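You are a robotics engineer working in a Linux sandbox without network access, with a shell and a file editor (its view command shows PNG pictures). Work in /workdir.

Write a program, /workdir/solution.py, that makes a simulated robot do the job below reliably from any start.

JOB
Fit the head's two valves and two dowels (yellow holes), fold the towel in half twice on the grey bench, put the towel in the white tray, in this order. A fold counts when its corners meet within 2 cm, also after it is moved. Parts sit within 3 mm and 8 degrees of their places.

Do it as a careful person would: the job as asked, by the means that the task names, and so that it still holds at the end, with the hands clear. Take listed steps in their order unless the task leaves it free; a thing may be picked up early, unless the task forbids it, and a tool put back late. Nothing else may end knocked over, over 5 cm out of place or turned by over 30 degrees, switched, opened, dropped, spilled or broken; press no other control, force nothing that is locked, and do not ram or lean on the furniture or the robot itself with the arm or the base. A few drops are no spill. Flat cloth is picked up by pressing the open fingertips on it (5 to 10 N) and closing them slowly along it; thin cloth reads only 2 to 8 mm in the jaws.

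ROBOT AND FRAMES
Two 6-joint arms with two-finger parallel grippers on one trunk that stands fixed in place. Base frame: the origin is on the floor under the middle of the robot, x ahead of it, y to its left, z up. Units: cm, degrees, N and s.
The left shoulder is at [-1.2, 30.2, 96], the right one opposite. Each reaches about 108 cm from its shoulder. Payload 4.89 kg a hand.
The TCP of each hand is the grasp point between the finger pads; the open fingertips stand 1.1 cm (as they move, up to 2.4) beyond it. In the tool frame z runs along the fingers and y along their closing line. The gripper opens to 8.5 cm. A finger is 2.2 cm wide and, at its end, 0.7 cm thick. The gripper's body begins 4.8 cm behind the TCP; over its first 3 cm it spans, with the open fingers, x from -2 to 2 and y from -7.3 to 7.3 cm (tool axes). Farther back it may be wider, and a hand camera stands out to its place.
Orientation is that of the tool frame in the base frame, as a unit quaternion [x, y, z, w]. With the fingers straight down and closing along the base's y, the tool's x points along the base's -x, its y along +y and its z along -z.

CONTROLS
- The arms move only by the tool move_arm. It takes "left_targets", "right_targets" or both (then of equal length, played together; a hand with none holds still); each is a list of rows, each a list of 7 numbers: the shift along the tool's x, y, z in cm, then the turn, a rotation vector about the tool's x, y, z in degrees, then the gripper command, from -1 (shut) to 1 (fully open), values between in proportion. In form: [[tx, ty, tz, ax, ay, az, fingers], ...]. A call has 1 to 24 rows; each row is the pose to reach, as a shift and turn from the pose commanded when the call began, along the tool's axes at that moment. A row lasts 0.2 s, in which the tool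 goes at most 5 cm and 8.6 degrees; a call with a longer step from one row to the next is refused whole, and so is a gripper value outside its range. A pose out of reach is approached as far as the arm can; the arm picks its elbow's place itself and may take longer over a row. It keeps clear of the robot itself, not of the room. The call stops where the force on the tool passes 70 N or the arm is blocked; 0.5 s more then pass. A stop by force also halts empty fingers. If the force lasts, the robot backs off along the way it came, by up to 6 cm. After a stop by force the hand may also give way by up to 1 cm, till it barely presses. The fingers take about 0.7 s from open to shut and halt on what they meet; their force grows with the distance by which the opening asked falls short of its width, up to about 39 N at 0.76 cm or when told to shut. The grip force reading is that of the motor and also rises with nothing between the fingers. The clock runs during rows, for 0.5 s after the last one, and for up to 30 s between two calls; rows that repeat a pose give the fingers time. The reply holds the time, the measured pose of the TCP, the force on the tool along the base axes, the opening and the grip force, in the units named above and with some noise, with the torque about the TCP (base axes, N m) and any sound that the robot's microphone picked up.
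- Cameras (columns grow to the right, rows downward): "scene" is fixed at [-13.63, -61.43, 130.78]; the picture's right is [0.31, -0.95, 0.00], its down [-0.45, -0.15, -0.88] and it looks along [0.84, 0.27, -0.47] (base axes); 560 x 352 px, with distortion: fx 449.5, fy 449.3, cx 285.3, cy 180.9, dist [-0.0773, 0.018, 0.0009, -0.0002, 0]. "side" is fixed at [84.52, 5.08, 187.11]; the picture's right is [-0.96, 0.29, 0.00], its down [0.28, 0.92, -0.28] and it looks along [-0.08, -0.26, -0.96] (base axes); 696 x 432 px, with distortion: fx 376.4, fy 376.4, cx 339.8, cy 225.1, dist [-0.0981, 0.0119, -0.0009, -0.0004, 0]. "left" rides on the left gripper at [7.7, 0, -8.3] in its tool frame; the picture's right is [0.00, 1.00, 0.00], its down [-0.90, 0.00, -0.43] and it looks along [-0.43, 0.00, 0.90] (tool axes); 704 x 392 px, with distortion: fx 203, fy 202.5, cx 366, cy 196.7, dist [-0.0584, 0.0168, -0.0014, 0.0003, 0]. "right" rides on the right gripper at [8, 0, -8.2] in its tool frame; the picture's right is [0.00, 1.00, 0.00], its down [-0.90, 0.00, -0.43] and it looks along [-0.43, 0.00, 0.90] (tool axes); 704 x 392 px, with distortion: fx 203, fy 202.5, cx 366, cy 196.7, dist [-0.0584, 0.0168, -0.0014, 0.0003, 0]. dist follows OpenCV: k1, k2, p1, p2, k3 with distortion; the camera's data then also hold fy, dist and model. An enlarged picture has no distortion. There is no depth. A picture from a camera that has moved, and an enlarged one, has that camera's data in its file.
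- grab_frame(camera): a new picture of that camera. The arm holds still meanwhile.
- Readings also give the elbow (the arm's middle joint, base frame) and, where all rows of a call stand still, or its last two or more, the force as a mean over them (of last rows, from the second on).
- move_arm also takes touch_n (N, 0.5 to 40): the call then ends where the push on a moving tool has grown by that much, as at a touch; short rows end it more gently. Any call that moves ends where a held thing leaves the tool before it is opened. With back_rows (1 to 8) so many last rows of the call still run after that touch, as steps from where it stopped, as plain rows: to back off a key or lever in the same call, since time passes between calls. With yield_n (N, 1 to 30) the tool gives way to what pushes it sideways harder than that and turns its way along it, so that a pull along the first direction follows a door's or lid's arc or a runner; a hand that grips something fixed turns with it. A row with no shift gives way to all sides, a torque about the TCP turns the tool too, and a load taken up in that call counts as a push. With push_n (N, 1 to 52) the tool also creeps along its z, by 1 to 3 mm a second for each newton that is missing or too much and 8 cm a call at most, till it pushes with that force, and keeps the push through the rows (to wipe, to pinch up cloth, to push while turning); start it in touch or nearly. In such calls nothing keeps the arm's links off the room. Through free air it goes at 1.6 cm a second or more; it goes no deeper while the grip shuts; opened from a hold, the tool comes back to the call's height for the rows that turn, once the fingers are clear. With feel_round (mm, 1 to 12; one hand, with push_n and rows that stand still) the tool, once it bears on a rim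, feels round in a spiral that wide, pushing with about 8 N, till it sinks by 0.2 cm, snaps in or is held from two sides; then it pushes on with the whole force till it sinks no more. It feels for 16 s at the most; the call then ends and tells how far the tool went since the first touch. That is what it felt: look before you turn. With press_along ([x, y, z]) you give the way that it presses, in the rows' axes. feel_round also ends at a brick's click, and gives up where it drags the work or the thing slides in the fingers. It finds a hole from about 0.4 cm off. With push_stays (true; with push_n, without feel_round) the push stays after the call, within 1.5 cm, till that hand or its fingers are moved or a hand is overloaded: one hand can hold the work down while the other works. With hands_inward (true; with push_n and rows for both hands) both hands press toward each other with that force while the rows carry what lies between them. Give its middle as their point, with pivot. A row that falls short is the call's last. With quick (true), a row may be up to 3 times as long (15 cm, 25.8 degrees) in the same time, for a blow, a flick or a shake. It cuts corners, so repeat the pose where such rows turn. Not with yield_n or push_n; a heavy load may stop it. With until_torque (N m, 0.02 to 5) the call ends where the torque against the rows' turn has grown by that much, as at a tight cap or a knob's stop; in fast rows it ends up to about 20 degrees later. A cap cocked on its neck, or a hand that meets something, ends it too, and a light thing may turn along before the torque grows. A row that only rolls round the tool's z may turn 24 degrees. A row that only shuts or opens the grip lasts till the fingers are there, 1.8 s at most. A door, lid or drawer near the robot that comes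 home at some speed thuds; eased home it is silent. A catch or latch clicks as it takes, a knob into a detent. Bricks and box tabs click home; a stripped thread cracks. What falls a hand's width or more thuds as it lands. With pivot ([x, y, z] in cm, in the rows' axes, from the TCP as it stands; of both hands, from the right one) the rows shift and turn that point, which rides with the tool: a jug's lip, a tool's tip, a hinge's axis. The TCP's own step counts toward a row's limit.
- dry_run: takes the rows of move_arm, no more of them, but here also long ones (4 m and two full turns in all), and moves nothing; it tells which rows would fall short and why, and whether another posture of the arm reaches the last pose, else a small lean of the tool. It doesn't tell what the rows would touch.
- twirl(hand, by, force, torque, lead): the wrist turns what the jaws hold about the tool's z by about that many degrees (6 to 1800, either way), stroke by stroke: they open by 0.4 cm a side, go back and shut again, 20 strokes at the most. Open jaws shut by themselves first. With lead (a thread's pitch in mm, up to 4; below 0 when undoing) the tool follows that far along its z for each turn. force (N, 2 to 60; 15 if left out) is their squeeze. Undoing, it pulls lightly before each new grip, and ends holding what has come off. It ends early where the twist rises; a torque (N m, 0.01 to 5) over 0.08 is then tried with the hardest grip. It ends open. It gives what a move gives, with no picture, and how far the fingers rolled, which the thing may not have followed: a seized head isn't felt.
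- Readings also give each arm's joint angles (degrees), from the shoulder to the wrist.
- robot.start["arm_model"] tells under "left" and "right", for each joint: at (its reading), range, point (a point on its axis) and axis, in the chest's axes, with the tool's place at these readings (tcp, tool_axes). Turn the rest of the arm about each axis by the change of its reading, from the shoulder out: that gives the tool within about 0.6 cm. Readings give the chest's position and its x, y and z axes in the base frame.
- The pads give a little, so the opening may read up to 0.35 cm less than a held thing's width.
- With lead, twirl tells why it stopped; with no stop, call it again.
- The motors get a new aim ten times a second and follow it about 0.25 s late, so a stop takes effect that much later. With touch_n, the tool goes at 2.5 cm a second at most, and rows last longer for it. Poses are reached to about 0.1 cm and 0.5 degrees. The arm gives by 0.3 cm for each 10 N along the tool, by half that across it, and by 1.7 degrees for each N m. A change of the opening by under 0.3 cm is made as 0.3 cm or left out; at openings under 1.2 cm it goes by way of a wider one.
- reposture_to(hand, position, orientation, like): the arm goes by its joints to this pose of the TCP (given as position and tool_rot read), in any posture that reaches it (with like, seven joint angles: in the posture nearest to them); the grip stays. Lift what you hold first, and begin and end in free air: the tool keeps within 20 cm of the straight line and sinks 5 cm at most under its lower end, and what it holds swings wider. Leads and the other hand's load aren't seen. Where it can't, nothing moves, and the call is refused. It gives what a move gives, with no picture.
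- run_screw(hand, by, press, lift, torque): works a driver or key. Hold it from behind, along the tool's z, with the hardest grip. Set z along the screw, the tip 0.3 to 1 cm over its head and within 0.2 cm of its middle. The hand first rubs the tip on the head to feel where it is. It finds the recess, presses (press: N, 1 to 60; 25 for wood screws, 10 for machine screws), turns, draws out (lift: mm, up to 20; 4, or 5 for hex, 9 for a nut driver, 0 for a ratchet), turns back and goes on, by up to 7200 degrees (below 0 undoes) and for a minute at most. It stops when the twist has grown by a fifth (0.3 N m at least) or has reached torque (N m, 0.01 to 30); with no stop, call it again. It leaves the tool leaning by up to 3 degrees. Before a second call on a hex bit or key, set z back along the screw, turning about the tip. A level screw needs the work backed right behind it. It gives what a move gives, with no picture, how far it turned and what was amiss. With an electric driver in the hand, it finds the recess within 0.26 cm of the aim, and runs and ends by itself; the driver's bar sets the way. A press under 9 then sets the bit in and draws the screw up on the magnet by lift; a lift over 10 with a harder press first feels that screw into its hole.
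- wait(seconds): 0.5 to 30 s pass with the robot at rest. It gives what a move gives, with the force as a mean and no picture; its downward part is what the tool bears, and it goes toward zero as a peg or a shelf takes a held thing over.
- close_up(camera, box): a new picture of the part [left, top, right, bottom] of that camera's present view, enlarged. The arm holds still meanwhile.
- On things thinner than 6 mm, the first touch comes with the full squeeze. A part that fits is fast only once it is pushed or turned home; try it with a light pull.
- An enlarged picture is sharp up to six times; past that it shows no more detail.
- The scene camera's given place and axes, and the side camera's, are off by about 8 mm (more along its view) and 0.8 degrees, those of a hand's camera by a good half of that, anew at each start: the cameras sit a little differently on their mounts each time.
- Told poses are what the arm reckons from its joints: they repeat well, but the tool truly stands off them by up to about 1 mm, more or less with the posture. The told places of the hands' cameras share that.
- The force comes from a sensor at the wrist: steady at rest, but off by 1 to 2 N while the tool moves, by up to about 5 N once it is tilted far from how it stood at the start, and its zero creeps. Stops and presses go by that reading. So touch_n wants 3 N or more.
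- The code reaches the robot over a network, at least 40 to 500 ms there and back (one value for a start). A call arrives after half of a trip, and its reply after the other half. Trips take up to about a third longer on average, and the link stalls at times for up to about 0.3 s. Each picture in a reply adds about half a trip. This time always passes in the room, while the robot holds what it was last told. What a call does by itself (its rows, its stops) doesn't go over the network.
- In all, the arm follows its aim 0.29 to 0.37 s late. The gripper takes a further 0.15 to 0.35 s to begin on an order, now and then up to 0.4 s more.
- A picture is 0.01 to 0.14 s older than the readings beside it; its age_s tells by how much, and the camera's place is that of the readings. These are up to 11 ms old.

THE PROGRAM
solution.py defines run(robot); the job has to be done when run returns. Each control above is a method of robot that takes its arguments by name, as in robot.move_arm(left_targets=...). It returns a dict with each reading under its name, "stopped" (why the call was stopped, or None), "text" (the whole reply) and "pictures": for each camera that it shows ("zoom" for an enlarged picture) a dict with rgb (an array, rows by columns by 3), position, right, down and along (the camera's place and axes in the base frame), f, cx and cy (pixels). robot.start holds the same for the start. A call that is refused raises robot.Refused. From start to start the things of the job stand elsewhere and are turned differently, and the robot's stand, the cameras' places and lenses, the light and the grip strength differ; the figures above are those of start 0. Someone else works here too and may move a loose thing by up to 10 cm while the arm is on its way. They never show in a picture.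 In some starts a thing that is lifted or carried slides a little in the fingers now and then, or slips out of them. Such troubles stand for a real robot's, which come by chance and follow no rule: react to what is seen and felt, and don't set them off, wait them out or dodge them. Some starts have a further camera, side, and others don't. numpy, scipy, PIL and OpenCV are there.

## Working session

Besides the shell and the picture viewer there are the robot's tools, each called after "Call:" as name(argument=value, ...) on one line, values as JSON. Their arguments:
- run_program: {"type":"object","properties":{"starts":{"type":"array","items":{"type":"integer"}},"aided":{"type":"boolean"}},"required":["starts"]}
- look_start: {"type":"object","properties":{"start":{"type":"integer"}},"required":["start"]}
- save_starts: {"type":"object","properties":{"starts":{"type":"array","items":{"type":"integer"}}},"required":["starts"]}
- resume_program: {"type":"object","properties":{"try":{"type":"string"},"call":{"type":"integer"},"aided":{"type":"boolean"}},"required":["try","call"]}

Start 0 reads:
time_s: 0.0
left_position: [55.88, -4.01, 108.33]
left_tool_rot: [0.0, 1.0, 0.001, 0.0]
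left_contact_force: [0.0, 0.0, 0.0]
left_torque: [0.0, 0.0, 0.0]
left_opening: 8.53
left_grasp_force: 0.0
left_joint angles: [31.3, 24.2, 0.0, 69.1, 93.2, 90.1, 31.3]
left_elbow: [20.51, 32.39, 134.8]
right_position: [42.93, -53.97, 103.35]
right_tool_rot: [0.0, 1.0, 0.0, 0.0]
right_contact_force: [0.0, 0.0, 0.0]
right_torque: [0.0, 0.0, 0.0]
right_opening: 8.53
right_grasp_force: 0.1
right_joint angles: [-38.2, -15.9, 0.0, 119.7, 103.8, 90.0, -38.1]
right_elbow: [-2.71, -34.2, 136.91]
chest position: [-0.0, 0.01, 95.99]
chest axes: [[1.0, 0.0, 0.0], [0.0, 1.0, 0.0], [0.0, 0.0, 1.0]]
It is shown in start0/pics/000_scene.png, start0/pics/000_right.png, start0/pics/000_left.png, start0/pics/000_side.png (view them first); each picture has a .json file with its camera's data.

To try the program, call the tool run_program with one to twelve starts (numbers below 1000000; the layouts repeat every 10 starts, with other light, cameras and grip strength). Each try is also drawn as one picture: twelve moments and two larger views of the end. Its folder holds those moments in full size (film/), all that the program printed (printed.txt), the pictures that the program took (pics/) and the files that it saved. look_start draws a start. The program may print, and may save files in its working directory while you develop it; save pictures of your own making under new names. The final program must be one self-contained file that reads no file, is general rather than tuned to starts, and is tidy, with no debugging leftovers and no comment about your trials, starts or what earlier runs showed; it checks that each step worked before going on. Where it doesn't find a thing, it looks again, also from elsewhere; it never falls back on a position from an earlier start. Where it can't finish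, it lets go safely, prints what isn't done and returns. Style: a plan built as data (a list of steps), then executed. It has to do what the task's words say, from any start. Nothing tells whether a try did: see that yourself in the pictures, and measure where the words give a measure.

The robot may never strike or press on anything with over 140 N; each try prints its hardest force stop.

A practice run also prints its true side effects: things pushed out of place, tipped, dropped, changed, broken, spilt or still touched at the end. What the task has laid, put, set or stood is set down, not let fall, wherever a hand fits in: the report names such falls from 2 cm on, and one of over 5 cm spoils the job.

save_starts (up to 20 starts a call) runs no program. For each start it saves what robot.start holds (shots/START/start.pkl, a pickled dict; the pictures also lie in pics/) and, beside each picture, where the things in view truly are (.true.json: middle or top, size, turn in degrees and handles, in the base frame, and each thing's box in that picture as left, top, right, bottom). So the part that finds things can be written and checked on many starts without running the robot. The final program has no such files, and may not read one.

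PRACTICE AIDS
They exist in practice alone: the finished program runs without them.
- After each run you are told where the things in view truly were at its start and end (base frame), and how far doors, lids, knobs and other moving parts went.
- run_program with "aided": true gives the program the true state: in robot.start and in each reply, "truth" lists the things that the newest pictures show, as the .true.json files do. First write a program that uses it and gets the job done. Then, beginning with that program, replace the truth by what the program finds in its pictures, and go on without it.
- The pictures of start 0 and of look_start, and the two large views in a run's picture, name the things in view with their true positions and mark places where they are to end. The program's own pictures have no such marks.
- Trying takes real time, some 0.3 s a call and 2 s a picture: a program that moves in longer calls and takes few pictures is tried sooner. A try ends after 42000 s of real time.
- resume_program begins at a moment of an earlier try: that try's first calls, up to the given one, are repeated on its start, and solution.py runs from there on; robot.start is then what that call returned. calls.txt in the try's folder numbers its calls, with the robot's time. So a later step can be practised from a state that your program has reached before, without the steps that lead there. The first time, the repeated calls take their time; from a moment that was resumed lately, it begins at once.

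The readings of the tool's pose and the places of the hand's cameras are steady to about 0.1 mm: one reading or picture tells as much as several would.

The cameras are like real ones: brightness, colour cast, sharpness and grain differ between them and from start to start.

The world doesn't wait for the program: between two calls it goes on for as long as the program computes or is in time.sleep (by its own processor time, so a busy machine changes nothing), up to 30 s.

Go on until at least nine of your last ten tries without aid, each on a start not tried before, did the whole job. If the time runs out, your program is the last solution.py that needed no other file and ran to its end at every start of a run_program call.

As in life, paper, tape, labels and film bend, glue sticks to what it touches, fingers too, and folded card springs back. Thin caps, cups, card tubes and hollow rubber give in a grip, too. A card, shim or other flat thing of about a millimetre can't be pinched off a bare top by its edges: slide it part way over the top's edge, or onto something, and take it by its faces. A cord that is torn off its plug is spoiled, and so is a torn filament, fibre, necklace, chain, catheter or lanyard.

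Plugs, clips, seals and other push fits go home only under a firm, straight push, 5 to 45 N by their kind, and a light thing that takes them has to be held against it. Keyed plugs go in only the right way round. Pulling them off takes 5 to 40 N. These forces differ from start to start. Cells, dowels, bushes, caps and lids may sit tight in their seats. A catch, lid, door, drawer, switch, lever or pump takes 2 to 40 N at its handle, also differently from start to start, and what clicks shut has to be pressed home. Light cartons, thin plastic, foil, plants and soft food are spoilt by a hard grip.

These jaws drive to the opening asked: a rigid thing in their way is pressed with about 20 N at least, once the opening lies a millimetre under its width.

```bash
cd /workdir; ls -laR . | head -60; cat start0/pics/*.json; nproc; free -g
```

```text
.:
total 16
drwxr-xr-x  4 agent agent 4096 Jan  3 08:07 .
drwxr-xr-x 22 root  root  4096 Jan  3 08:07 ..
drwxr-xr-x  2 agent agent 4096 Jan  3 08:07 pics
drwxr-xr-x  3 agent agent 4096 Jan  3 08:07 start0

./pics:
total 8
drwxr-xr-x 2 agent agent 4096 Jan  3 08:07 .
drwxr-xr-x 4 agent agent 4096 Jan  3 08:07 ..

./start0:
total 12
drwxr-xr-x 3 agent agent 4096 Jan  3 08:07 .
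drwxr-xr-x 4 agent agent 4096 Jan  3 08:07 ..
drwxr-xr-x 2 agent agent 4096 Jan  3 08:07 pics

./start0/pics:
total 1520
drwxr-xr-x 2 agent agent   4096 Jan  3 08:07 .
drwxr-xr-x 3 agent agent   4096 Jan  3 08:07 ..
-rw-r--r-- 1 agent agent    270 Jan  1  1970 000_left.json
-rw-r--r-- 1 agent agent 391314 Jan  1  1970 000_left.png
-rw-r--r-- 1 agent agent    275 Jan  1  1970 000_right.json
-rw-r--r-- 1 agent agent 401313 Jan  1  1970 000_right.png
-rw-r--r-- 1 agent agent    275 Jan  1  1970 000_scene.json
-rw-r--r-- 1 agent agent 271365 Jan  1  1970 000_scene.png
-rw-r--r-- 1 agent agent    274 Jan  1  1970 000_side.json
-rw-r--r-- 1 agent agent 461499 Jan  1  1970 000_side.png
{"position": [48.08, -4.01, 116.63], "right": [0.0013, 1.0, 0.0014], "down": [0.9018, -0.0017, 0.432], "along": [0.432, 0.0007, -0.9018], "f": 203.0, "cx": 366.0, "cy": 196.7, "fy": 202.5, "dist": [-0.0584, 0.0168, -0.0014, 0.0003, 0], "model": "radial", "age_s": 0.022}{"position": [34.93, -53.98, 111.48], "right": [0.0025, 1.0, -0.0002], "down": [0.9018, -0.0022, 0.4322], "along": [0.4322, -0.0012, -0.9018], "f": 203.0, "cx": 366.0, "cy": 196.7, "fy": 202.5, "dist": [-0.0584, 0.0168, -0.0014, 0.0003, 0], "model": "radial", "age_s": 0.028}{"position": [-13.63, -61.43, 130.78], "right": [0.3074, -0.9516, 0.0], "down": [-0.4508, -0.1456, -0.8807], "along": [0.838, 0.2707, -0.4737], "f": 449.5, "cx": 285.3, "cy": 180.9, "fy": 449.3, "dist": [-0.0773, 0.018, 0.0009, -0.0002, 0], "model": "radial", "age_s": 0.093}{"position": [84.52, 5.08, 187.11], "right": [-0.9569, 0.2905, 0.0], "down": [0.2791, 0.9196, -0.2764], "along": [-0.0803, -0.2645, -0.961], "f": 376.4, "cx": 339.8, "cy": 225.1, "fy": 376.4, "dist": [-0.0981, 0.0119, -0.0009, -0.0004, 0], "model": "radial", "age_s": 0.068}2
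               total        used        free      shared  buff/cache   available
Mem:               3           0           3           0           0           3
Swap:              0           0           0
```

View /workdir/start0/pics/000_scene.png

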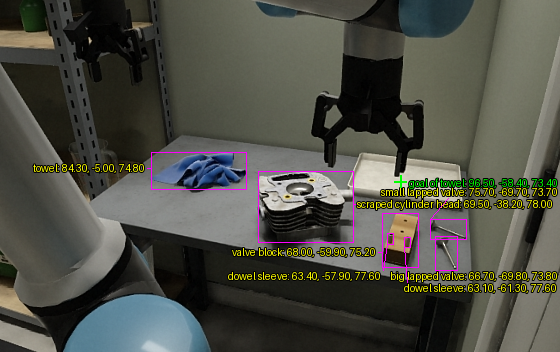

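View /workdir/start0/pics/000_side.png

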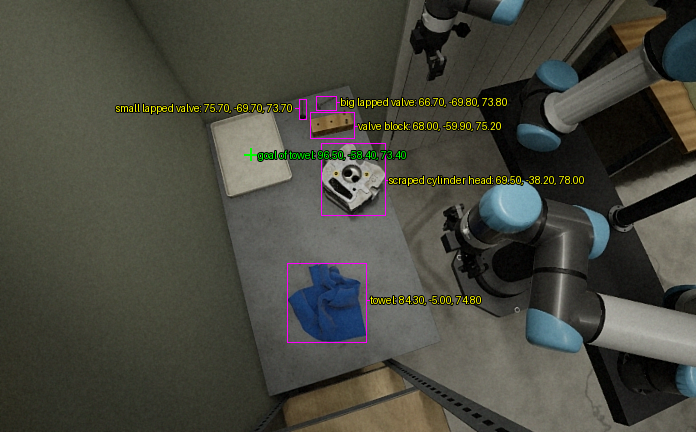

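View /workdir/start0/pics/000_left.png

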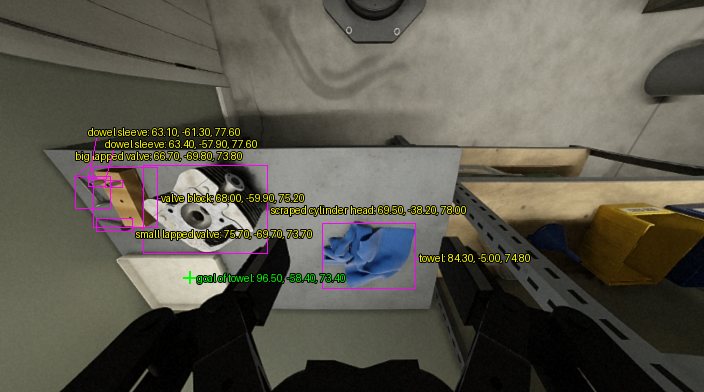

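View /workdir/start0/pics/000_right.png

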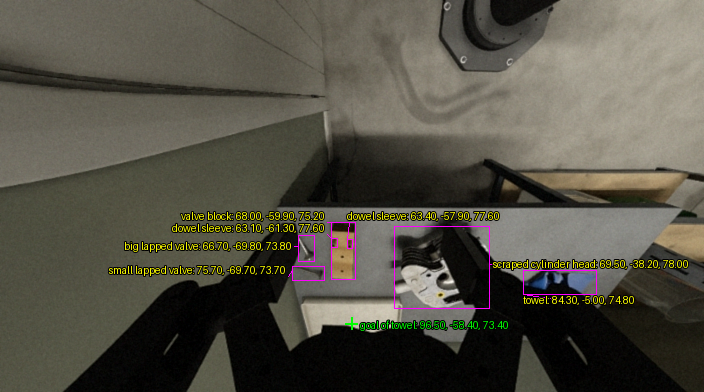

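Call:
save_starts(starts=[0,1,2,3,4,5,6,7,8,9,10,11,12,13,14,15,16,17,18,19])

```text
shots/0: start.pkl, pics/000_scene.true.json, pics/000_right.true.json, pics/000_left.true.json, pics/000_side.true.json
shots/1: start.pkl, pics/000_scene.true.json, pics/000_right.true.json, pics/000_left.true.json, pics/000_side.true.json
shots/2: start.pkl, pics/000_scene.true.json, pics/000_right.true.json, pics/000_left.true.json
shots/3: start.pkl, pics/000_scene.true.json, pics/000_right.true.json, pics/000_left.true.json, pics/000_side.true.json
shots/4: start.pkl, pics/000_scene.true.json, pics/000_right.true.json, pics/000_left.true.json
shots/5: start.pkl, pics/000_scene.true.json, pics/000_right.true.json, pics/000_left.true.json, pics/000_side.true.json
shots/6: start.pkl, pics/000_scene.true.json, pics/000_right.true.json, pics/000_left.true.json, pics/000_side.true.json
shots/7: start.pkl, pics/000_scene.true.json, pics/000_right.true.json, pics/000_left.true.json, pics/000_side.true.json
shots/8: start.pkl, pics/000_scene.true.json, pics/000_right.true.json, pics/000_left.true.json, pics/000_side.true.json
shots/9: start.pkl, pics/000_scene.true.json, pics/000_right.true.json, pics/000_left.true.json, pics/000_side.true.json
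shots/10: start.pkl, pics/000_scene.true.json, pics/000_right.true.json, pics/000_left.true.json, pics/000_side.true.json
shots/11: start.pkl, pics/000_scene.true.json, pics/000_right.true.json, pics/000_left.true.json, pics/000_side.true.json
shots/12: start.pkl, pics/000_scene.true.json, pics/000_right.true.json, pics/000_left.true.json
shots/13: start.pkl, pics/000_scene.true.json, pics/000_right.true.json, pics/000_left.true.json, pics/000_side.true.json
shots/14: start.pkl, pics/000_scene.true.json, pics/000_right.true.json, pics/000_left.true.json, pics/000_side.true.json
shots/15: start.pkl, pics/000_scene.true.json, pics/000_right.true.json, pics/000_left.true.json, pics/000_side.true.json
shots/16: start.pkl, pics/000_scene.true.json, pics/000_right.true.json, pics/000_left.true.json, pics/000_side.true.json
shots/17: start.pkl, pics/000_scene.true.json, pics/000_right.true.json, pics/000_left.true.json, pics/000_side.true.json
shots/18: start.pkl, pics/000_scene.true.json, pics/000_right.true.json, pics/000_left.true.json, pics/000_side.true.json
shots/19: start.pkl, pics/000_scene.true.json, pics/000_right.true.json, pics/000_left.true.json, pics/000_side.true.json
```

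```bash
cd /workdir; ls shots/0 shots/0/pics; cat shots/0/pics/000_side.true.json; echo; python3 -c "
import pickle
d=pickle.load(open('shots/0/start.pkl','rb'))
for k,v in d.items():
    if k=='pictures':
        for c,p in v.items(): print(c,{a:(b if a!='rgb' else b.shape) for a,b in p.items()})
    else: print(k,v)
"; python3 -c "import cv2, numpy, scipy, sys; print(cv2.__version__, numpy.__version__, scipy.__version__, sys.version)"; pip list 2>/dev/null
```

```text
shots/0:
pics
start.pkl

shots/0/pics:
000_left.json
000_left.png
000_left.true.json
000_right.json
000_right.png
000_right.true.json
000_scene.json
000_scene.png
000_scene.true.json
000_side.json
000_side.png
000_side.true.json
{"time_s": 0.0, "things": [{"name": "scraped cylinder head", "centre": [69.5, -38.2, 78.0], "size": [17.8, 21.5, 10.0], "yaw": -144.0, "tilt": 0, "foot_top_z": [73.0, 83.0], "box": [321, 143, 385, 215]}, {"name": "big lapped valve", "centre": [66.7, -69.8, 73.8], "size": [2.8, 2.8, 7.8], "yaw": 112.0, "tilt": 82, "foot_top_z": [71.9, 75.7], "box": [316, 96, 336, 110]}, {"name": "small lapped valve", "centre": [75.7, -69.7, 73.7], "size": [2.4, 2.4, 7.8], "yaw": 166.0, "tilt": 83, "foot_top_z": [72.1, 75.4], "box": [299, 99, 306, 119]}, {"name": "dowel sleeve", "centre": [63.4, -57.9, 77.6], "size": [0.9, 0.9, 2.0], "yaw": -94.0, "tilt": 0, "foot_top_z": [76.6, 78.6]}, {"name": "dowel sleeve", "centre": [63.1, -61.3, 77.6], "size": [0.9, 0.9, 2.0], "yaw": -94.0, "tilt": 0, "foot_top_z": [76.6, 78.6]}, {"name": "towel", "centre": [84.3, -5.0, 74.8], "corners": [[78.0, 8.6, 73.1], [75.6, -7.4, 74.5], [88.3, -15.6, 73.1], [94.9, 1.8, 73.5]], "top_z": 78.8, "own_corners": [[82.3, -8.0, 73.1], [85.6, -15.5, 75.6], [96.4, -8.4, 73.1], [78.0, 8.6, 73.1]], "lies_open": 0.3, "box": [287, 263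, 366, 342]}, {"name": "grey bench", "top": [83.4, -28.8, 73.0], "size": [89.5, 50.5], "yaw": -90.0}, {"name": "white tray", "top": [96.5, -58.4, 73.4], "size": [26.8, 20.2], "yaw": -89.0}, {"name": "valve block", "centre": [68.0, -59.9, 75.2], "size": [5.0, 14.0, 4.4], "yaw": -94.0, "tilt": 0, "foot_top_z": [73.0, 77.4], "box": [310, 112, 354, 138]}]}
stopped None
text time_s: 0.0
left_position: [55.88, -4.01, 108.33]
left_tool_rot: [0.0, 1.0, 0.001, 0.0]
left_contact_force: [0.0, 0.0, 0.0]
left_torque: [0.0, 0.0, 0.0]
left_opening: 8.53
left_grasp_force: 0.0
left_joint angles: [31.3, 24.2, 0.0, 69.1, 93.2, 90.1, 31.3]
left_elbow: [20.51, 32.39, 134.8]
right_position: [42.93, -53.97, 103.35]
right_tool_rot: [0.0, 1.0, 0.0, 0.0]
right_contact_force: [0.0, 0.0, 0.0]
right_torque: [0.0, 0.0, 0.0]
right_opening: 8.53
right_grasp_force: 0.1
right_joint angles: [-38.2, -15.9, 0.0, 119.7, 103.8, 90.0, -38.1]
right_elbow: [-2.71, -34.2, 136.91]
chest position: [-0.0, 0.01, 95.99]
chest axes: [[1.0, 0.0, 0.0], [0.0, 1.0, 0.0], [0.0, 0.0, 1.0]]
time_s 0.0
left_position [55.88, -4.01, 108.33]
left_tool_rot [0.0, 1.0, 0.001, 0.0]
left_contact_force [0.0, 0.0, 0.0]
left_torque [0.0, 0.0, 0.0]
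left_opening 8.53
left_grasp_force 0.0
left_joint angles [31.3, 24.2, 0.0, 69.1, 93.2, 90.1, 31.3]
left_elbow [20.51, 32.39, 134.8]
right_position [42.93, -53.97, 103.35]
right_tool_rot [0.0, 1.0, 0.0, 0.0]
right_contact_force [0.0, 0.0, 0.0]
right_torque [0.0, 0.0, 0.0]
right_opening 8.53
right_grasp_force 0.1
right_joint angles [-38.2, -15.9, 0.0, 119.7, 103.8, 90.0, -38.1]
right_elbow [-2.71, -34.2, 136.91]
chest position [-0.0, 0.01, 95.99]
chest axes [[1.0, 0.0, 0.0], [0.0, 1.0, 0.0], [0.0, 0.0, 1.0]]
scene {'position': array([-13.63, -61.43, 130.78]), 'right': array([ 0.3074, -0.9516,  0.    ]), 'down': array([-0.4508, -0.1456, -0.8807]), 'along': array([ 0.838 ,  0.2707, -0.4737]), 'f': 449.5, 'cx': 285.3, 'cy': 180.9, 'fy': 449.3, 'dist': array([-0.0773,  0.018 ,  0.0009, -0.0002,  0.    ]), 'model': 'radial', 'age_s': 0.093, 'rgb': (352, 560, 3)}
right {'position': array([ 34.93, -53.98, 111.48]), 'right': array([ 2.5e-03,  1.0e+00, -2.0e-04]), 'down': array([ 0.9018, -0.0022,  0.4322]), 'along': array([ 0.4322, -0.0012, -0.9018]), 'f': 203.0, 'cx': 366.0, 'cy': 196.7, 'fy': 202.5, 'dist': array([-0.0584,  0.0168, -0.0014,  0.0003,  0.    ]), 'model': 'radial', 'age_s': 0.028, 'rgb': (392, 704, 3)}
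left {'position': array([ 48.08,  -4.01, 116.63]), 'right': array([0.0013, 1.    , 0.0014]), 'down': array([ 0.9018, -0.0017,  0.432 ]), 'along': array([ 4.320e-01,  7.000e-04, -9.018e-01]), 'f': 203.0, 'cx': 366.0, 'cy': 196.7, 'fy': 202.5, 'dist': array([-0.0584,  0.0168, -0.0014,  0.0003,  0.    ]), 'model': 'radial', 'age_s': 0.022, 'rgb': (392, 704, 3)}
side {'position': array([ 84.52,   5.08, 187.11]), 'right': array([-0.9569,  0.2905,  0.    ]), 'down': array([ 0.2791,  0.9196, -0.2764]), 'along': array([-0.0803, -0.2645, -0.961 ]), 'f': 376.4, 'cx': 339.8, 'cy': 225.1, 'fy': 376.4, 'dist': array([-0.0981,  0.0119, -0.0009, -0.0004,  0.    ]), 'model': 'radial', 'age_s': 0.068, 'rgb': (432, 696, 3)}
arm_model {'left': {'at': [31.33, 24.16, 0.0, 69.09, 93.24, 90.09, 31.34], 'range': [[-170.0, 170.0], [-95.0, 112.0], [0.0, 0.0], [2.0, 164.0], [-66.0, 273.0], [-170.0, 170.0], [-175.0, 175.0]], 'point': [[6.0, 42.0, 0.0], [-1.18, 30.21, 0.0], [-1.18, 30.21, 0.0], [20.5, 32.36, 38.78], [53.93, 12.01, 36.55], [47.32, 1.16, 36.55], [55.87, -4.03, 26.55]], 'axis': [[0.0, 0.0, -1.0], [0.52, 0.8542, 0.0], [0.0, 0.0, 0.0], [0.52, 0.8542, 0.0], [-0.52, -0.8542, 0.0], [0.8542, -0.52, -0.0003], [-0.0006, -0.0015, 1.0]], 'slides': [False, False, False, False, False, False, False], 'tcp': [55.88, -4.01, 12.34], 'tool_axes': [[-1.0, -0.0001, -0.0006], [-0.0001, 1.0, 0.0015], [0.0006, 0.0015, -1.0]]}, 'right': {'at': [-38.17, -15.92, 0.0, 119.69, 103.8, 89.96, -38.13], 'range': [[-170.0, 170.0], [-95.0, 112.0], [0.0, 0.0], [2.0, 164.0], [-66.0, 273.0], [-170.0, 170.0], [-175.0, 175.0]], 'point': [[6.0, -42.0, 0.0], [14.53, -31.15, 0.0], [14.53, -31.15, 0.0], [-2.73, -34.25, 40.87], [27.2, -57.78, 31.54], [35.05, -47.79, 31.54], [42.92, -53.97, 21.55]], 'axis': [[0.0, 0.0, 1.0], [0.618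, 0.7862, 0.0], [0.0, 0.0, 0.0], [0.618, 0.7862, 0.0], [-0.618, -0.7862, 0.0], [-0.7862, 0.618, -0.0006], [0.0009, 0.0001, -1.0]], 'slides': [False, False, False, False, False, False, False], 'tcp': [42.93, -53.97, 7.34], 'tool_axes': [[-1.0, 0.0007, -0.0009], [0.0007, 1.0, 0.0001], [0.0009, 0.0001, -1.0]]}}
4.12.0 2.3.5 1.16.1 3.13.15 (main, Aug  5 2026, 12:25:43) [GCC 15.3.0]
```

```bash
cd /workdir; mkdir -p dev; cat > dev/mont.py <<'E'
import cv2,sys,numpy as np
def mont(files,out,cols=3,scale=1.0,labels=None):
    ims=[cv2.imread(f) if isinstance(f,str) else f for f in files]
    ims=[cv2.resize(i,None,fx=scale,fy=scale,interpolation=cv2.INTER_AREA if scale<1 else cv2.INTER_CUBIC) for i in ims]
    h=max(i.shape[0] for i in ims); w=max(i.shape[1] for i in ims)
    rows=(len(ims)+cols-1)//cols
    M=np.zeros((rows*h,cols*w,3),np.uint8)
    for k,i in enumerate(ims):
        r,c=divmod(k,cols); M[r*h:r*h+i.shape[0],c*w:c*w+i.shape[1]]=i
        l=labels[k] if labels else (files[k][-28:] if isinstance(files[k],str) else str(k))
        cv2.putText(M,l,(c*w+3,r*h+12),0,0.4,(0,255,255),1)
    cv2.imwrite(out,M)
if __name__=='__main__':
    mont(sys.argv[4:],sys.argv[1],int(sys.argv[2]),float(sys.argv[3]))
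E
python3 dev/mont.py /tmp/m.png 3 1 shots/{0,1,2,3,4,5,6,7,8,9,10,11}/pics/000_scene.png
```

```text
(no output)
```

View /tmp/m.png

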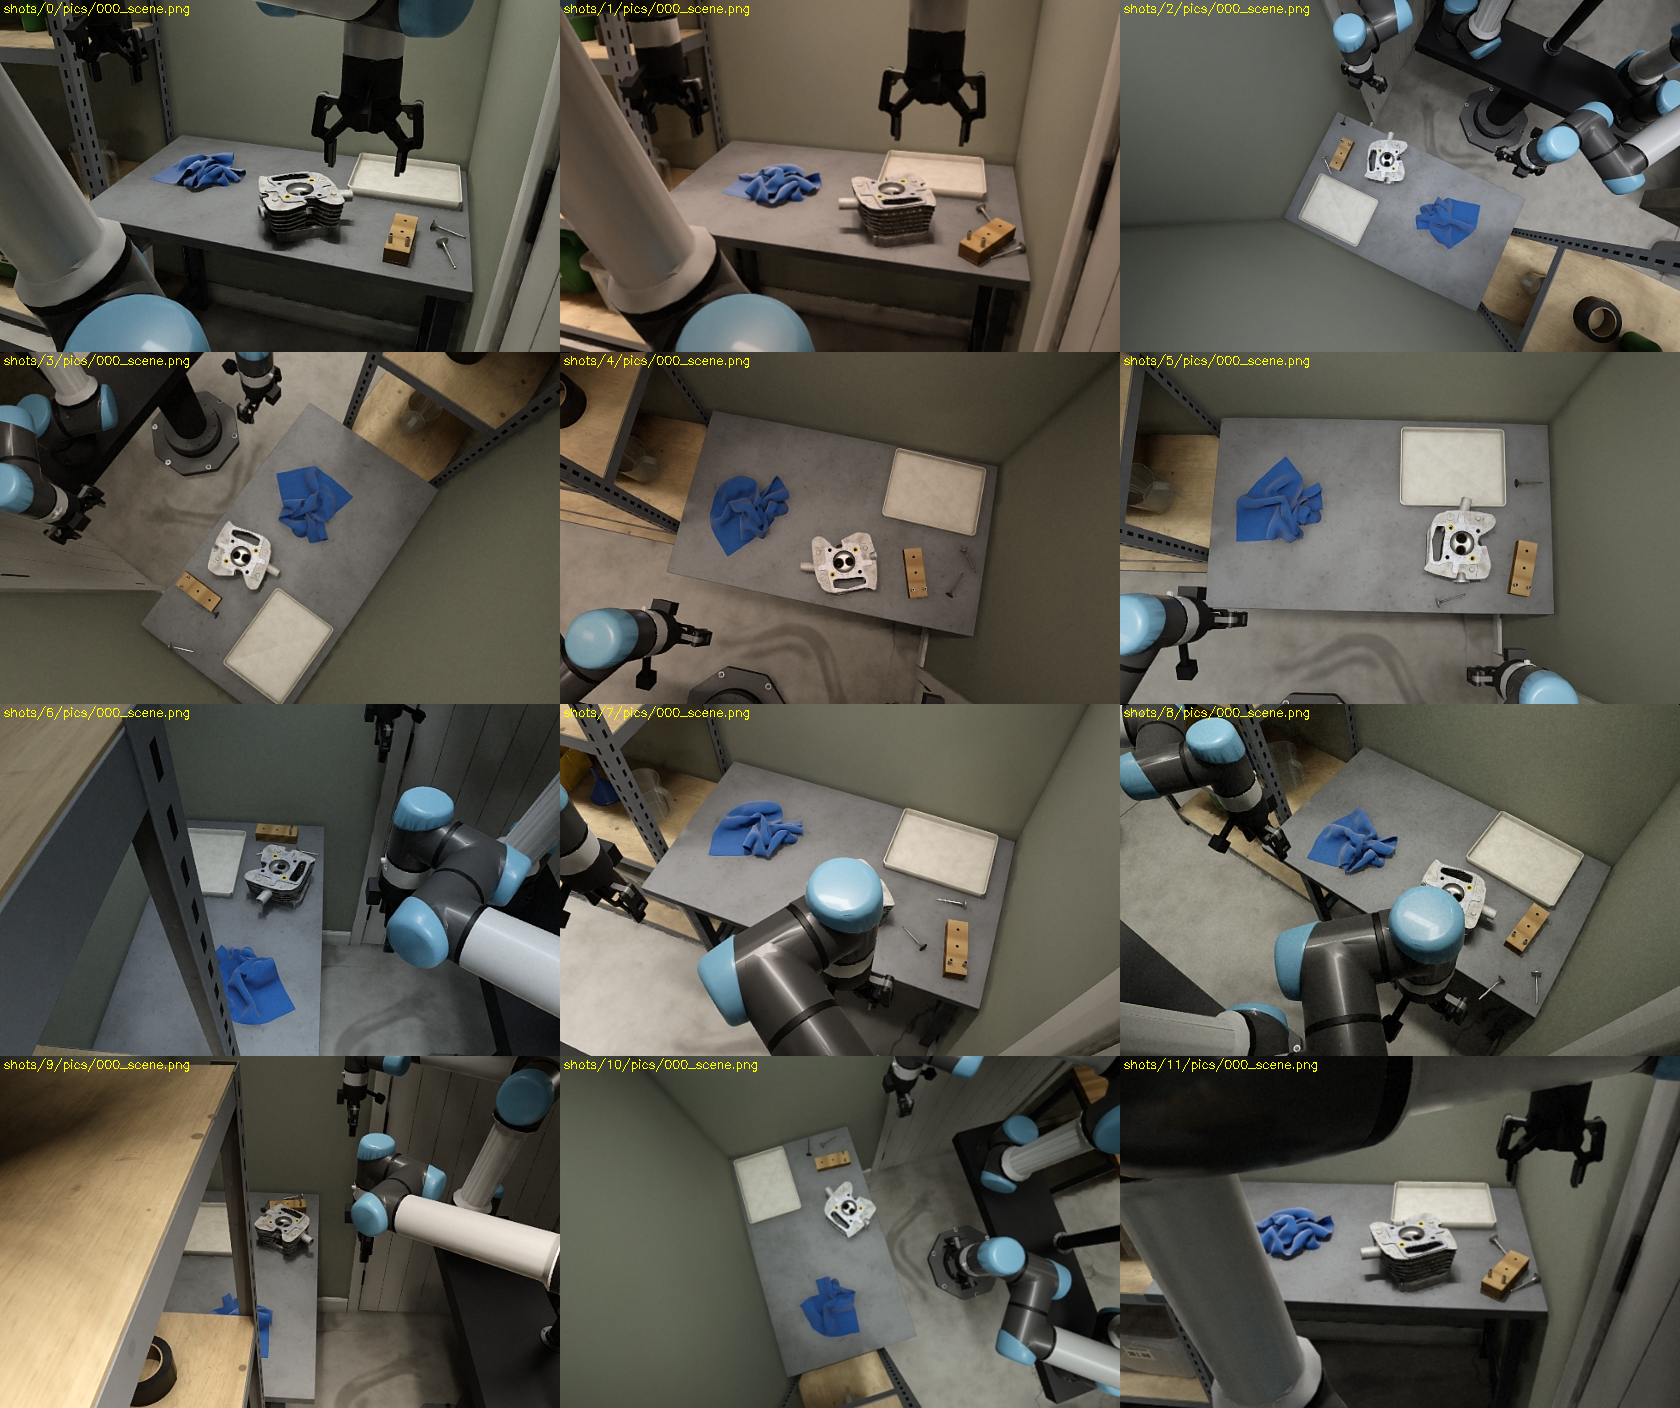

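```bash
cd /workdir; cat > dev/truths.py <<'E'
import json,glob,pickle,sys
def truth(s):
    T={}
    for f in glob.glob(f'/workdir/shots/{s}/pics/*.true.json'):
        for t in json.load(open(f))['things']:
            key=t['name']+(str(t['centre']) if t['name']=='dowel sleeve' else '')
            T[key]=t
    return T
if __name__=='__main__':
  for s in map(int,sys.argv[1:]):
    T=truth(s); d=pickle.load(open(f'/workdir/shots/{s}/start.pkl','rb'))
    print('==',s,'L',d['left_position'],d['left_tool_rot'],'R',d['right_position'],d['right_tool_rot'],d['chest position'], {c:(p['rgb'].shape[:2],p['f']) for c,p in d['pictures'].items()})
    for k in sorted(T):
        t=T[k]
        print('  ',t['name'],{a:b for a,b in t.items() if a not in('name','box','foot_top_z','corners')})
E
python3 dev/truths.py 0 1 2 3 4 5 6 7 8 9 10 11 | sed "s/'//g"
```

```text
== 0 L [55.88, -4.01, 108.33] [0.0, 1.0, 0.001, 0.0] R [42.93, -53.97, 103.35] [0.0, 1.0, 0.0, 0.0] [-0.0, 0.01, 95.99] {scene: ((352, 560), 449.5), right: ((392, 704), 203.0), left: ((392, 704), 203.0), side: ((432, 696), 376.4)}
   big lapped valve {centre: [66.7, -69.8, 73.8], size: [2.8, 2.8, 7.8], yaw: 112.0, tilt: 82}
   dowel sleeve {centre: [63.1, -61.3, 77.6], size: [0.9, 0.9, 2.0], yaw: -94.0, tilt: 0}
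   dowel sleeve {centre: [63.4, -57.9, 77.6], size: [0.9, 0.9, 2.0], yaw: -94.0, tilt: 0}
   grey bench {top: [83.4, -28.8, 73.0], size: [89.5, 50.5], yaw: -90.0}
   scraped cylinder head {centre: [69.5, -38.2, 78.0], size: [17.8, 21.5, 10.0], yaw: -144.0, tilt: 0}
   small lapped valve {centre: [75.7, -69.7, 73.7], size: [2.4, 2.4, 7.8], yaw: 166.0, tilt: 83}
   towel {centre: [84.3, -5.0, 74.8], top_z: 78.8, own_corners: [[82.3, -8.0, 73.1], [85.6, -15.5, 75.6], [96.4, -8.4, 73.1], [78.0, 8.6, 73.1]], lies_open: 0.3}
   valve block {centre: [68.0, -59.9, 75.2], size: [5.0, 14.0, 4.4], yaw: -94.0, tilt: 0}
   white tray {top: [96.5, -58.4, 73.4], size: [26.8, 20.2], yaw: -89.0}
== 1 L [46.65, -8.51, 103.21] [0.001, 1.0, 0.0, -0.001] R [44.03, -53.4, 107.06] [0.0, 1.0, 0.0, 0.001] [-0.01, -0.01, 96.01] {scene: ((352, 560), 449.5), right: ((392, 704), 203.0), left: ((392, 704), 203.0), side: ((432, 696), 477.1)}
   big lapped valve {centre: [77.9, -66.5, 73.8], size: [2.8, 2.8, 7.8], yaw: 117.0, tilt: 82}
   dowel sleeve {centre: [61.6, -64.7, 77.6], size: [0.9, 0.9, 2.0], yaw: -124.0, tilt: 0}
   dowel sleeve {centre: [63.5, -61.9, 77.6], size: [0.9, 0.9, 2.0], yaw: -124.0, tilt: 0}
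   grey bench {top: [83.4, -28.8, 73.0], size: [89.5, 50.5], yaw: -90.0}
   scraped cylinder head {centre: [69.0, -43.2, 78.0], size: [17.8, 21.5, 10.0], yaw: 30.0, tilt: 0}
   small lapped valve {centre: [64.7, -70.2, 73.7], size: [2.4, 2.4, 7.8], yaw: 1.0, tilt: 83}
   towel {centre: [80.6, -11.6, 74.8], top_z: 79.3, own_corners: [[75.5, -13.7, 73.1], [86.4, -21.8, 76.5], [88.4, -14.0, 73.1], [75.3, 2.6, 73.1]], lies_open: 0.31}
   valve block {centre: [66.5, -66.1, 75.2], size: [5.0, 14.0, 4.4], yaw: -124.0, tilt: 0}
   white tray {top: [96.6, -51.7, 73.4], size: [26.8, 20.2], yaw: -88.0}
== 2 L [55.97, -3.18, 105.91] [0.0, 1.0, 0.0, 0.0] R [52.39, -56.53, 106.72] [0.0, 1.0, 0.0, 0.001] [-0.0, 0.01, 96.02] {scene: ((352, 560), 280.5), right: ((392, 704), 203.0), left: ((392, 704), 203.0)}
   big lapped valve {centre: [80.9, -67.0, 73.8], size: [2.8, 2.8, 7.8], yaw: -42.0, tilt: 82}
   dowel sleeve {centre: [69.0, -61.5, 77.6], size: [0.9, 0.9, 2.0], yaw: -89.0, tilt: 0}
   dowel sleeve {centre: [69.1, -64.9, 77.6], size: [0.9, 0.9, 2.0], yaw: -89.0, tilt: 0}
   grey bench {top: [83.4, -28.8, 73.0], size: [89.5, 50.5], yaw: -90.0}
   scraped cylinder head {centre: [67.6, -44.4, 78.0], size: [17.8, 21.5, 10.0], yaw: 116.0, tilt: 0}
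   small lapped valve {centre: [57.9, -70.1, 73.4], size: [2.4, 2.4, 7.8], yaw: 103.0, tilt: 79}
   towel {centre: [80.0, -12.6, 75.0], top_z: 79.3, own_corners: [[78.7, -17.0, 73.1], [86.2, -21.5, 74.8], [89.7, -5.8, 73.1], [68.3, 0.0, 73.1]], lies_open: 0.33}
   valve block {centre: [73.8, -63.1, 75.2], size: [5.0, 14.0, 4.4], yaw: -89.0, tilt: 0}
   white tray {top: [95.7, -53.8, 73.4], size: [26.8, 20.2], yaw: -90.0}
== 3 L [55.76, -5.82, 103.81] [0.0, 1.0, 0.0, 0.0] R [40.34, -53.42, 106.11] [0.001, 1.0, -0.001, 0.001] [-0.01, -0.0, 96.0] {scene: ((352, 560), 380.1), right: ((392, 704), 203.0), left: ((392, 704), 203.0), side: ((432, 696), 549.9)}
   big lapped valve {centre: [72.6, -72.2, 73.8], size: [2.8, 2.8, 7.8], yaw: -55.0, tilt: 82}
   dowel sleeve {centre: [61.5, -53.4, 77.6], size: [0.9, 0.9, 2.0], yaw: -90.0, tilt: 0}
   dowel sleeve {centre: [61.5, -56.8, 77.6], size: [0.9, 0.9, 2.0], yaw: -90.0, tilt: 0}
   grey bench {top: [83.5, -28.8, 73.0], size: [89.5, 50.5], yaw: -90.0}
   scraped cylinder head {centre: [72.7, -37.9, 78.0], size: [17.8, 21.5, 10.0], yaw: -70.0, tilt: 0}
   small lapped valve {centre: [71.4, -58.5, 73.7], size: [2.4, 2.4, 7.8], yaw: 133.0, tilt: 83}
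   towel {centre: [77.8, -14.3, 74.7], top_z: 78.8, own_corners: [[75.9, -19.8, 73.1], [87.4, -20.1, 76.1], [87.9, -2.1, 73.5], [63.0, -10.3, 73.1]], lies_open: 0.34}
   valve block {centre: [66.3, -55.1, 75.2], size: [5.0, 14.0, 4.4], yaw: -90.0, tilt: 0}
   white tray {top: [95.7, -53.8, 73.4], size: [26.8, 20.2], yaw: -90.0}
== 4 L [47.02, -6.18, 112.59] [0.0, 1.0, 0.0, 0.0] R [40.2, -55.14, 106.67] [0.001, 1.0, 0.0, 0.001] [0.01, 0.0, 95.99] {scene: ((352, 560), 417.6), right: ((392, 704), 203.0), left: ((392, 704), 203.0)}
   big lapped valve {centre: [78.5, -69.7, 73.8], size: [2.8, 2.8, 7.8], yaw: 129.0, tilt: 82}
   dowel sleeve {centre: [66.5, -54.1, 77.6], size: [0.9, 0.9, 2.0], yaw: -72.0, tilt: 0}
   dowel sleeve {centre: [67.5, -57.3, 77.6], size: [0.9, 0.9, 2.0], yaw: -72.0, tilt: 0}
   grey bench {top: [83.4, -28.8, 73.0], size: [89.5, 50.5], yaw: -90.0}
   scraped cylinder head {centre: [68.7, -32.7, 78.0], size: [17.8, 21.5, 10.0], yaw: 25.0, tilt: 0}
   small lapped valve {centre: [70.9, -66.8, 73.7], size: [2.4, 2.4, 7.8], yaw: -114.0, tilt: 83}
   towel {centre: [80.1, -4.1, 75.0], top_z: 79.6, own_corners: [[80.7, -8.8, 73.1], [91.7, -9.0, 76.1], [86.3, 2.3, 73.1], [65.4, 0.1, 73.1]], lies_open: 0.32}
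   valve block {centre: [71.6, -54.3, 75.2], size: [5.0, 14.0, 4.4], yaw: -72.0, tilt: 0}
   white tray {top: [96.7, -55.9, 73.4], size: [26.8, 20.2], yaw: -91.0}
== 5 L [56.07, 0.32, 106.63] [0.0, 1.0, 0.0, 0.0] R [46.73, -53.83, 101.88] [0.0, 1.0, 0.0, 0.001] [0.0, 0.0, 95.99] {scene: ((352, 560), 449.5), right: ((392, 704), 203.0), left: ((392, 704), 203.0), side: ((432, 696), 549.9)}
   big lapped valve {centre: [60.9, -47.3, 73.8], size: [2.8, 2.8, 7.8], yaw: -162.0, tilt: 82}
   dowel sleeve {centre: [63.9, -66.5, 77.6], size: [0.9, 0.9, 2.0], yaw: -101.0, tilt: 0}
   dowel sleeve {centre: [64.6, -63.1, 77.6], size: [0.9, 0.9, 2.0], yaw: -101.0, tilt: 0}
   grey bench {top: [83.4, -28.8, 73.0], size: [89.5, 50.5], yaw: -90.0}
   scraped cylinder head {centre: [75.7, -48.3, 78.0], size: [17.8, 21.5, 10.0], yaw: -90.0, tilt: 0}
   small lapped valve {centre: [92.4, -68.5, 73.7], size: [2.4, 2.4, 7.8], yaw: -175.0, tilt: 83}
   towel {centre: [83.0, -3.6, 74.7], top_z: 78.3, own_corners: [[80.9, -6.7, 73.1], [88.9, -13.1, 75.4], [98.5, -2.0, 73.2], [74.7, 9.6, 73.1]], lies_open: 0.31}
   valve block {centre: [69.0, -65.7, 75.2], size: [5.0, 14.0, 4.4], yaw: -101.0, tilt: 0}
   white tray {top: [95.9, -47.5, 73.4], size: [26.8, 20.2], yaw: -90.0}
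== 6 L [46.62, -8.66, 103.92] [-0.001, 1.0, 0.0, -0.001] R [44.79, -62.82, 110.52] [0.001, 1.0, -0.001, 0.001] [-0.01, -0.0, 96.02] {scene: ((352, 560), 410.7), right: ((392, 704), 203.0), left: ((392, 704), 203.0), side: ((432, 696), 487.8)}
   big lapped valve {centre: [76.3, -59.1, 73.8], size: [2.8, 2.8, 7.8], yaw: -70.0, tilt: 82}
   dowel sleeve {centre: [68.5, -68.5, 77.6], size: [0.9, 0.9, 2.0], yaw: -93.0, tilt: 0}
   dowel sleeve {centre: [68.7, -65.1, 77.6], size: [0.9, 0.9, 2.0], yaw: -93.0, tilt: 0}
   grey bench {top: [83.5, -28.8, 73.0], size: [89.5, 50.5], yaw: -90.0}
   scraped cylinder head {centre: [70.4, -42.0, 78.0], size: [17.8, 21.5, 10.0], yaw: -14.0, tilt: 0}
   small lapped valve {centre: [62.7, -59.8, 73.7], size: [2.4, 2.4, 7.8], yaw: 86.0, tilt: 83}
   towel {centre: [76.1, -12.8, 74.9], top_z: 79.2, own_corners: [[75.7, -16.2, 73.1], [83.9, -20.7, 75.8], [84.2, -5.9, 73.1], [63.2, -5.2, 73.1]], lies_open: 0.29}
   white tray {top: [94.6, -52.8, 73.4], size: [26.8, 20.2], yaw: -91.0}
== 7 L [38.39, -6.23, 107.76] [-0.001, 1.0, 0.001, 0.001] R [38.36, -47.48, 108.19] [0.0, 1.0, 0.0, 0.0] [0.01, -0.0, 96.01] {scene: ((352, 560), 449.5), right: ((392, 704), 203.0), left: ((392, 704), 203.0), side: ((432, 696), 445.5)}
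   big lapped valve {centre: [82.4, -61.4, 73.8], size: [2.8, 2.8, 7.8], yaw: 4.0, tilt: 82}
   dowel sleeve {centre: [64.0, -64.8, 77.6], size: [0.9, 0.9, 2.0], yaw: -79.0, tilt: 0}
   dowel sleeve {centre: [64.6, -68.1, 77.6], size: [0.9, 0.9, 2.0], yaw: -79.0, tilt: 0}
   grey bench {top: [83.4, -28.8, 73.0], size: [89.5, 50.5], yaw: -90.0}
   scraped cylinder head {centre: [69.0, -36.9, 78.0], size: [17.8, 21.5, 10.0], yaw: 57.0, tilt: 0}
   small lapped valve {centre: [69.1, -55.0, 73.7], size: [2.4, 2.4, 7.8], yaw: -34.0, tilt: 83}
   towel {centre: [85.4, -5.6, 74.7], top_z: 78.4, own_corners: [[84.4, -10.0, 73.1], [90.6, -15.5, 75.3], [91.8, -2.9, 73.4], [73.1, 5.1, 73.1]], lies_open: 0.33}
   white tray {top: [97.1, -55.2, 73.4], size: [26.8, 20.2], yaw: -90.0}
== 8 L [46.65, -8.58, 104.89] [0.0, 1.0, 0.0, 0.0] R [37.16, -53.47, 109.66] [-0.002, 1.0, -0.001, 0.001] [0.02, 0.0, 96.01] {scene: ((352, 560), 418.8), right: ((392, 704), 203.0), left: ((392, 704), 203.0), side: ((432, 696), 492.0)}
   big lapped valve {centre: [63.7, -71.4, 73.8], size: [2.8, 2.8, 7.8], yaw: 120.0, tilt: 82}
   dowel sleeve {centre: [71.4, -63.4, 77.6], size: [0.9, 0.9, 2.0], yaw: -95.0, tilt: 0}
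   dowel sleeve {centre: [71.7, -60.0, 77.6], size: [0.9, 0.9, 2.0], yaw: -95.0, tilt: 0}
   grey bench {top: [83.4, -28.8, 73.0], size: [89.5, 50.5], yaw: -90.0}
   scraped cylinder head {centre: [71.2, -43.4, 78.0], size: [17.8, 21.5, 10.0], yaw: -162.0, tilt: 0}
   small lapped valve {centre: [57.3, -61.9, 73.3], size: [2.4, 2.4, 7.8], yaw: 70.0, tilt: 77}
   towel {centre: [72.9, -8.4, 74.8], top_z: 79.0, own_corners: [[71.3, -12.4, 73.1], [81.4, -16.8, 75.7], [85.6, -1.4, 73.1], [61.6, 1.9, 73.1]], lies_open: 0.33}
   white tray {top: [96.8, -51.6, 73.4], size: [26.8, 20.2], yaw: -92.0}
== 9 L [46.79, -7.71, 104.74] [0.0, 1.0, -0.001, 0.0] R [48.09, -57.31, 112.3] [0.0, 1.0, 0.0, 0.0] [-0.01, 0.01, 96.01] {scene: ((352, 560), 449.5), right: ((392, 704), 203.0), left: ((392, 704), 203.0), side: ((432, 696), 485.0)}
   big lapped valve {centre: [67.8, -70.5, 73.8], size: [2.8, 2.8, 7.8], yaw: -82.0, tilt: 82}
   dowel sleeve {centre: [64.4, -61.2, 77.6], size: [0.9, 0.9, 2.0], yaw: -82.0, tilt: 0}
   dowel sleeve {centre: [64.8, -64.6, 77.6], size: [0.9, 0.9, 2.0], yaw: -82.0, tilt: 0}
   grey bench {top: [83.4, -28.8, 73.0], size: [89.5, 50.5], yaw: -90.0}
   scraped cylinder head {centre: [68.0, -43.0, 78.0], size: [17.8, 21.5, 10.0], yaw: 64.0, tilt: 0}
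   small lapped valve {centre: [78.0, -64.7, 73.7], size: [2.4, 2.4, 7.8], yaw: 173.0, tilt: 83}
   towel {centre: [79.3, -6.9, 74.7], top_z: 79.3, own_corners: [[78.3, -9.4, 73.1], [84.6, -16.0, 75.9], [92.5, -3.9, 73.1], [70.6, 5.3, 73.1]], lies_open: 0.31}
   valve block {centre: [69.3, -62.3, 75.2], size: [5.0, 14.0, 4.4], yaw: -82.0, tilt: 0}
   white tray {top: [96.1, -48.6, 73.4], size: [26.8, 20.2], yaw: -89.0}
== 10 L [46.85, -7.33, 105.81] [0.0, 1.0, 0.0, 0.0] R [46.52, -59.24, 108.35] [-0.001, 1.0, -0.001, 0.0] [-0.02, -0.0, 96.01] {scene: ((352, 560), 296.1), right: ((392, 704), 203.0), left: ((392, 704), 203.0), side: ((432, 696), 549.9)}
   big lapped valve {centre: [66.7, -69.8, 73.8], size: [2.8, 2.8, 7.8], yaw: 112.0, tilt: 82}
   dowel sleeve {centre: [63.1, -61.3, 77.6], size: [0.9, 0.9, 2.0], yaw: -94.0, tilt: 0}
   dowel sleeve {centre: [63.4, -57.9, 77.6], size: [0.9, 0.9, 2.0], yaw: -94.0, tilt: 0}
   grey bench {top: [83.4, -28.8, 73.0], size: [89.5, 50.5], yaw: -90.0}
   scraped cylinder head {centre: [69.5, -38.2, 78.0], size: [17.8, 21.5, 10.0], yaw: -144.0, tilt: 0}
   small lapped valve {centre: [75.7, -69.7, 73.7], size: [2.4, 2.4, 7.8], yaw: 166.0, tilt: 83}
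   towel {centre: [84.3, -5.0, 74.8], top_z: 78.8, own_corners: [[82.3, -8.0, 73.1], [85.6, -15.5, 75.6], [96.4, -8.4, 73.1], [78.0, 8.6, 73.1]], lies_open: 0.3}
   valve block {centre: [68.0, -59.9, 75.2], size: [5.0, 14.0, 4.4], yaw: -94.0, tilt: 0}
   white tray {top: [96.5, -58.4, 73.4], size: [26.8, 20.2], yaw: -89.0}
== 11 L [55.82, -5.0, 106.41] [0.0, 1.0, 0.0, 0.0] R [47.05, -64.97, 110.6] [0.001, 1.0, 0.0, 0.001] [0.0, -0.02, 96.0] {scene: ((352, 560), 449.5), right: ((392, 704), 203.0), left: ((392, 704), 203.0), side: ((432, 696), 455.0)}
   big lapped valve {centre: [77.9, -66.5, 73.8], size: [2.8, 2.8, 7.8], yaw: 117.0, tilt: 82}
   dowel sleeve {centre: [61.6, -64.7, 77.6], size: [0.9, 0.9, 2.0], yaw: -124.0, tilt: 0}
   dowel sleeve {centre: [63.5, -61.9, 77.6], size: [0.9, 0.9, 2.0], yaw: -124.0, tilt: 0}
   grey bench {top: [83.5, -28.8, 73.0], size: [89.5, 50.5], yaw: -90.0}
   scraped cylinder head {centre: [69.0, -43.2, 78.0], size: [17.8, 21.5, 10.0], yaw: 30.0, tilt: 0}
   small lapped valve {centre: [64.7, -70.2, 73.7], size: [2.4, 2.4, 7.8], yaw: 1.0, tilt: 83}
   towel {centre: [80.6, -11.6, 74.8], top_z: 79.3, own_corners: [[75.5, -13.7, 73.1], [86.4, -21.8, 76.5], [88.4, -14.0, 73.1], [75.3, 2.6, 73.1]], lies_open: 0.31}
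   valve block {centre: [66.5, -66.1, 75.2], size: [5.0, 14.0, 4.4], yaw: -124.0, tilt: 0}
   white tray {top: [96.6, -51.7, 73.4], size: [26.8, 20.2], yaw: -88.0}
```

```bash
cd /workdir; cat > dev/base0.py <<'E'
import numpy as np, cv2, pickle, json
from scipy.spatial.transform import Rotation as Rot, Slerp

DOWN = np.array([[-1.,0,0],[0,1,0],[0,0,-1]])
def Rz(d): return Rot.from_euler('z',d,degrees=True).as_matrix()
def Rax(a,d): return Rot.from_rotvec(np.array(a,float)/np.linalg.norm(a)*np.radians(d)).as_matrix()

class Rig:
    def __init__(s, robot):
        s.robot=robot; s.last=robot.start
        s.grip={h:(1.0 if s.last[h+'_opening']>8.3 else -1.0) for h in('left','right')}
        s.n=0
    def pose(s,h):
        return np.array(s.last[h+'_position'],float), Rot.from_quat(s.last[h+'_tool_rot']).as_matrix()
    def call(s,name,**k):
        r=getattr(s.robot,name)(**k)
        if 'left_position' in r: s.last=r
        return r
    def move(s,h,p=None,R=None,g=None,step=4.5,turn=8.0,hold=0,**opt):
        if g is not None: s.grip[h]=g
        p0,R0=s.pose(h)
        p=p0 if p is None else np.array(p,float); R=R0 if R is None else R
        while True:
            p0,R0=s.pose(h)
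            d=R0.T@(p-p0); rv=Rot.from_matrix(R0.T@R).as_rotvec(degrees=True)
            n=max(1,int(np.ceil(max(np.linalg.norm(d)/step,np.linalg.norm(rv)/turn))))
            m=min(n,24-hold)
            rows=[[*map(float,d*i/n),*map(float,rv*i/n),s.grip[h]] for i in range(1,m+1)]
            if m==n: rows+=[rows[-1]]*hold
            r=s.call('move_arm',**{h+'_targets':rows},**opt)
            if m==n or r['stopped']: 
                if r['stopped']: print('stopped',r['stopped'])
                return r
    def shot(s,cam,name,box=None):
        r=s.call('grab_frame',camera=cam) if box is None else s.call('close_up',camera=cam,box=[int(b) for b in box])
        pic=r['pictures'][cam if box is None else 'zoom']
        pic=dict(pic); pic['truth']=r.get('truth'); pic['state']={k:v for k,v in s.last.items() if k not in('pictures','truth','text')}
        pickle.dump(pic,open(name+'.pkl','wb'))
        return pic
def project(pic,P):
    P=np.atleast_2d(np.array(P,float))-pic['position']
    x=P@pic['right']/(P@pic['along']); y=P@pic['down']/(P@pic['along'])
    if pic.get('dist') is not None:
        k1,k2,p1,p2,k3=pic['dist']; r2=x*x+y*y; f=1+k1*r2+k2*r2**2+k3*r2**3
        x,y=x*f+2*p1*x*y+p2*(r2+2*x*x), y*f+p1*(r2+2*y*y)+2*p2*x*y
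    return np.c_[pic['f']*x+pic['cx'],pic.get('fy',pic['f'])*y+pic['cy']]
E
cat > dev/e1.py <<'E'
def run(robot):
    g=Rig(robot)
    T={t['name']:t for t in robot.start['truth']}
    print(robot.start['truth'])
    H=np.array(T['scraped cylinder head']['centre']); H[2]=83
    def look(P,dist,name,size,yaw=0,lean=25.6):
        R=Rz(yaw)@Rax([0,1,0],lean)@DOWN
        along=R@np.array([-0.432,0,0.9018])
        cam=np.array(P)-along*dist
        r=g.move('right',cam-R@np.array([8,0,-8.2]),R)
        print(r['text']); print(r.keys(), r.get('pictures',{}).keys())
        pic=g.shot('right',name)
        c=project(pic,P)[0]; h=size/dist*pic['f']/2
        z=g.shot('right',name+'z',[c[0]-h,c[1]-h,c[0]+h,c[1]+h])
        print({k:(v if k!='rgb' else v.shape) for k,v in z.items() if k not in('truth','state')})
        return pic,c
    pic,c=look(H,20,'head',22)
    h=40; g.shot('right','headzz',[c[0]-h,c[1]-h,c[0]+h,c[1]+h])
    B=np.array(T['valve block']['centre'])
    look(B,24,'block',16)
    pic=g.shot('right','b2')
    for n in('big','small'):
        c=project(pic,T[n+' lapped valve']['centre'])[0]; h=45
        r=g.shot('right',n,[c[0]-h,c[1]-h,c[0]+h,c[1]+h])
    print(robot.close_up(camera='right',box=[100,100,300,150])['text'])
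    print(robot.dry_run(right_targets=[[0,0,50,0,0,0,1],[100,0,50,0,0,0,1]]))
E
cat dev/base0.py dev/e1.py > solution.py
```

```text
(no output)
```

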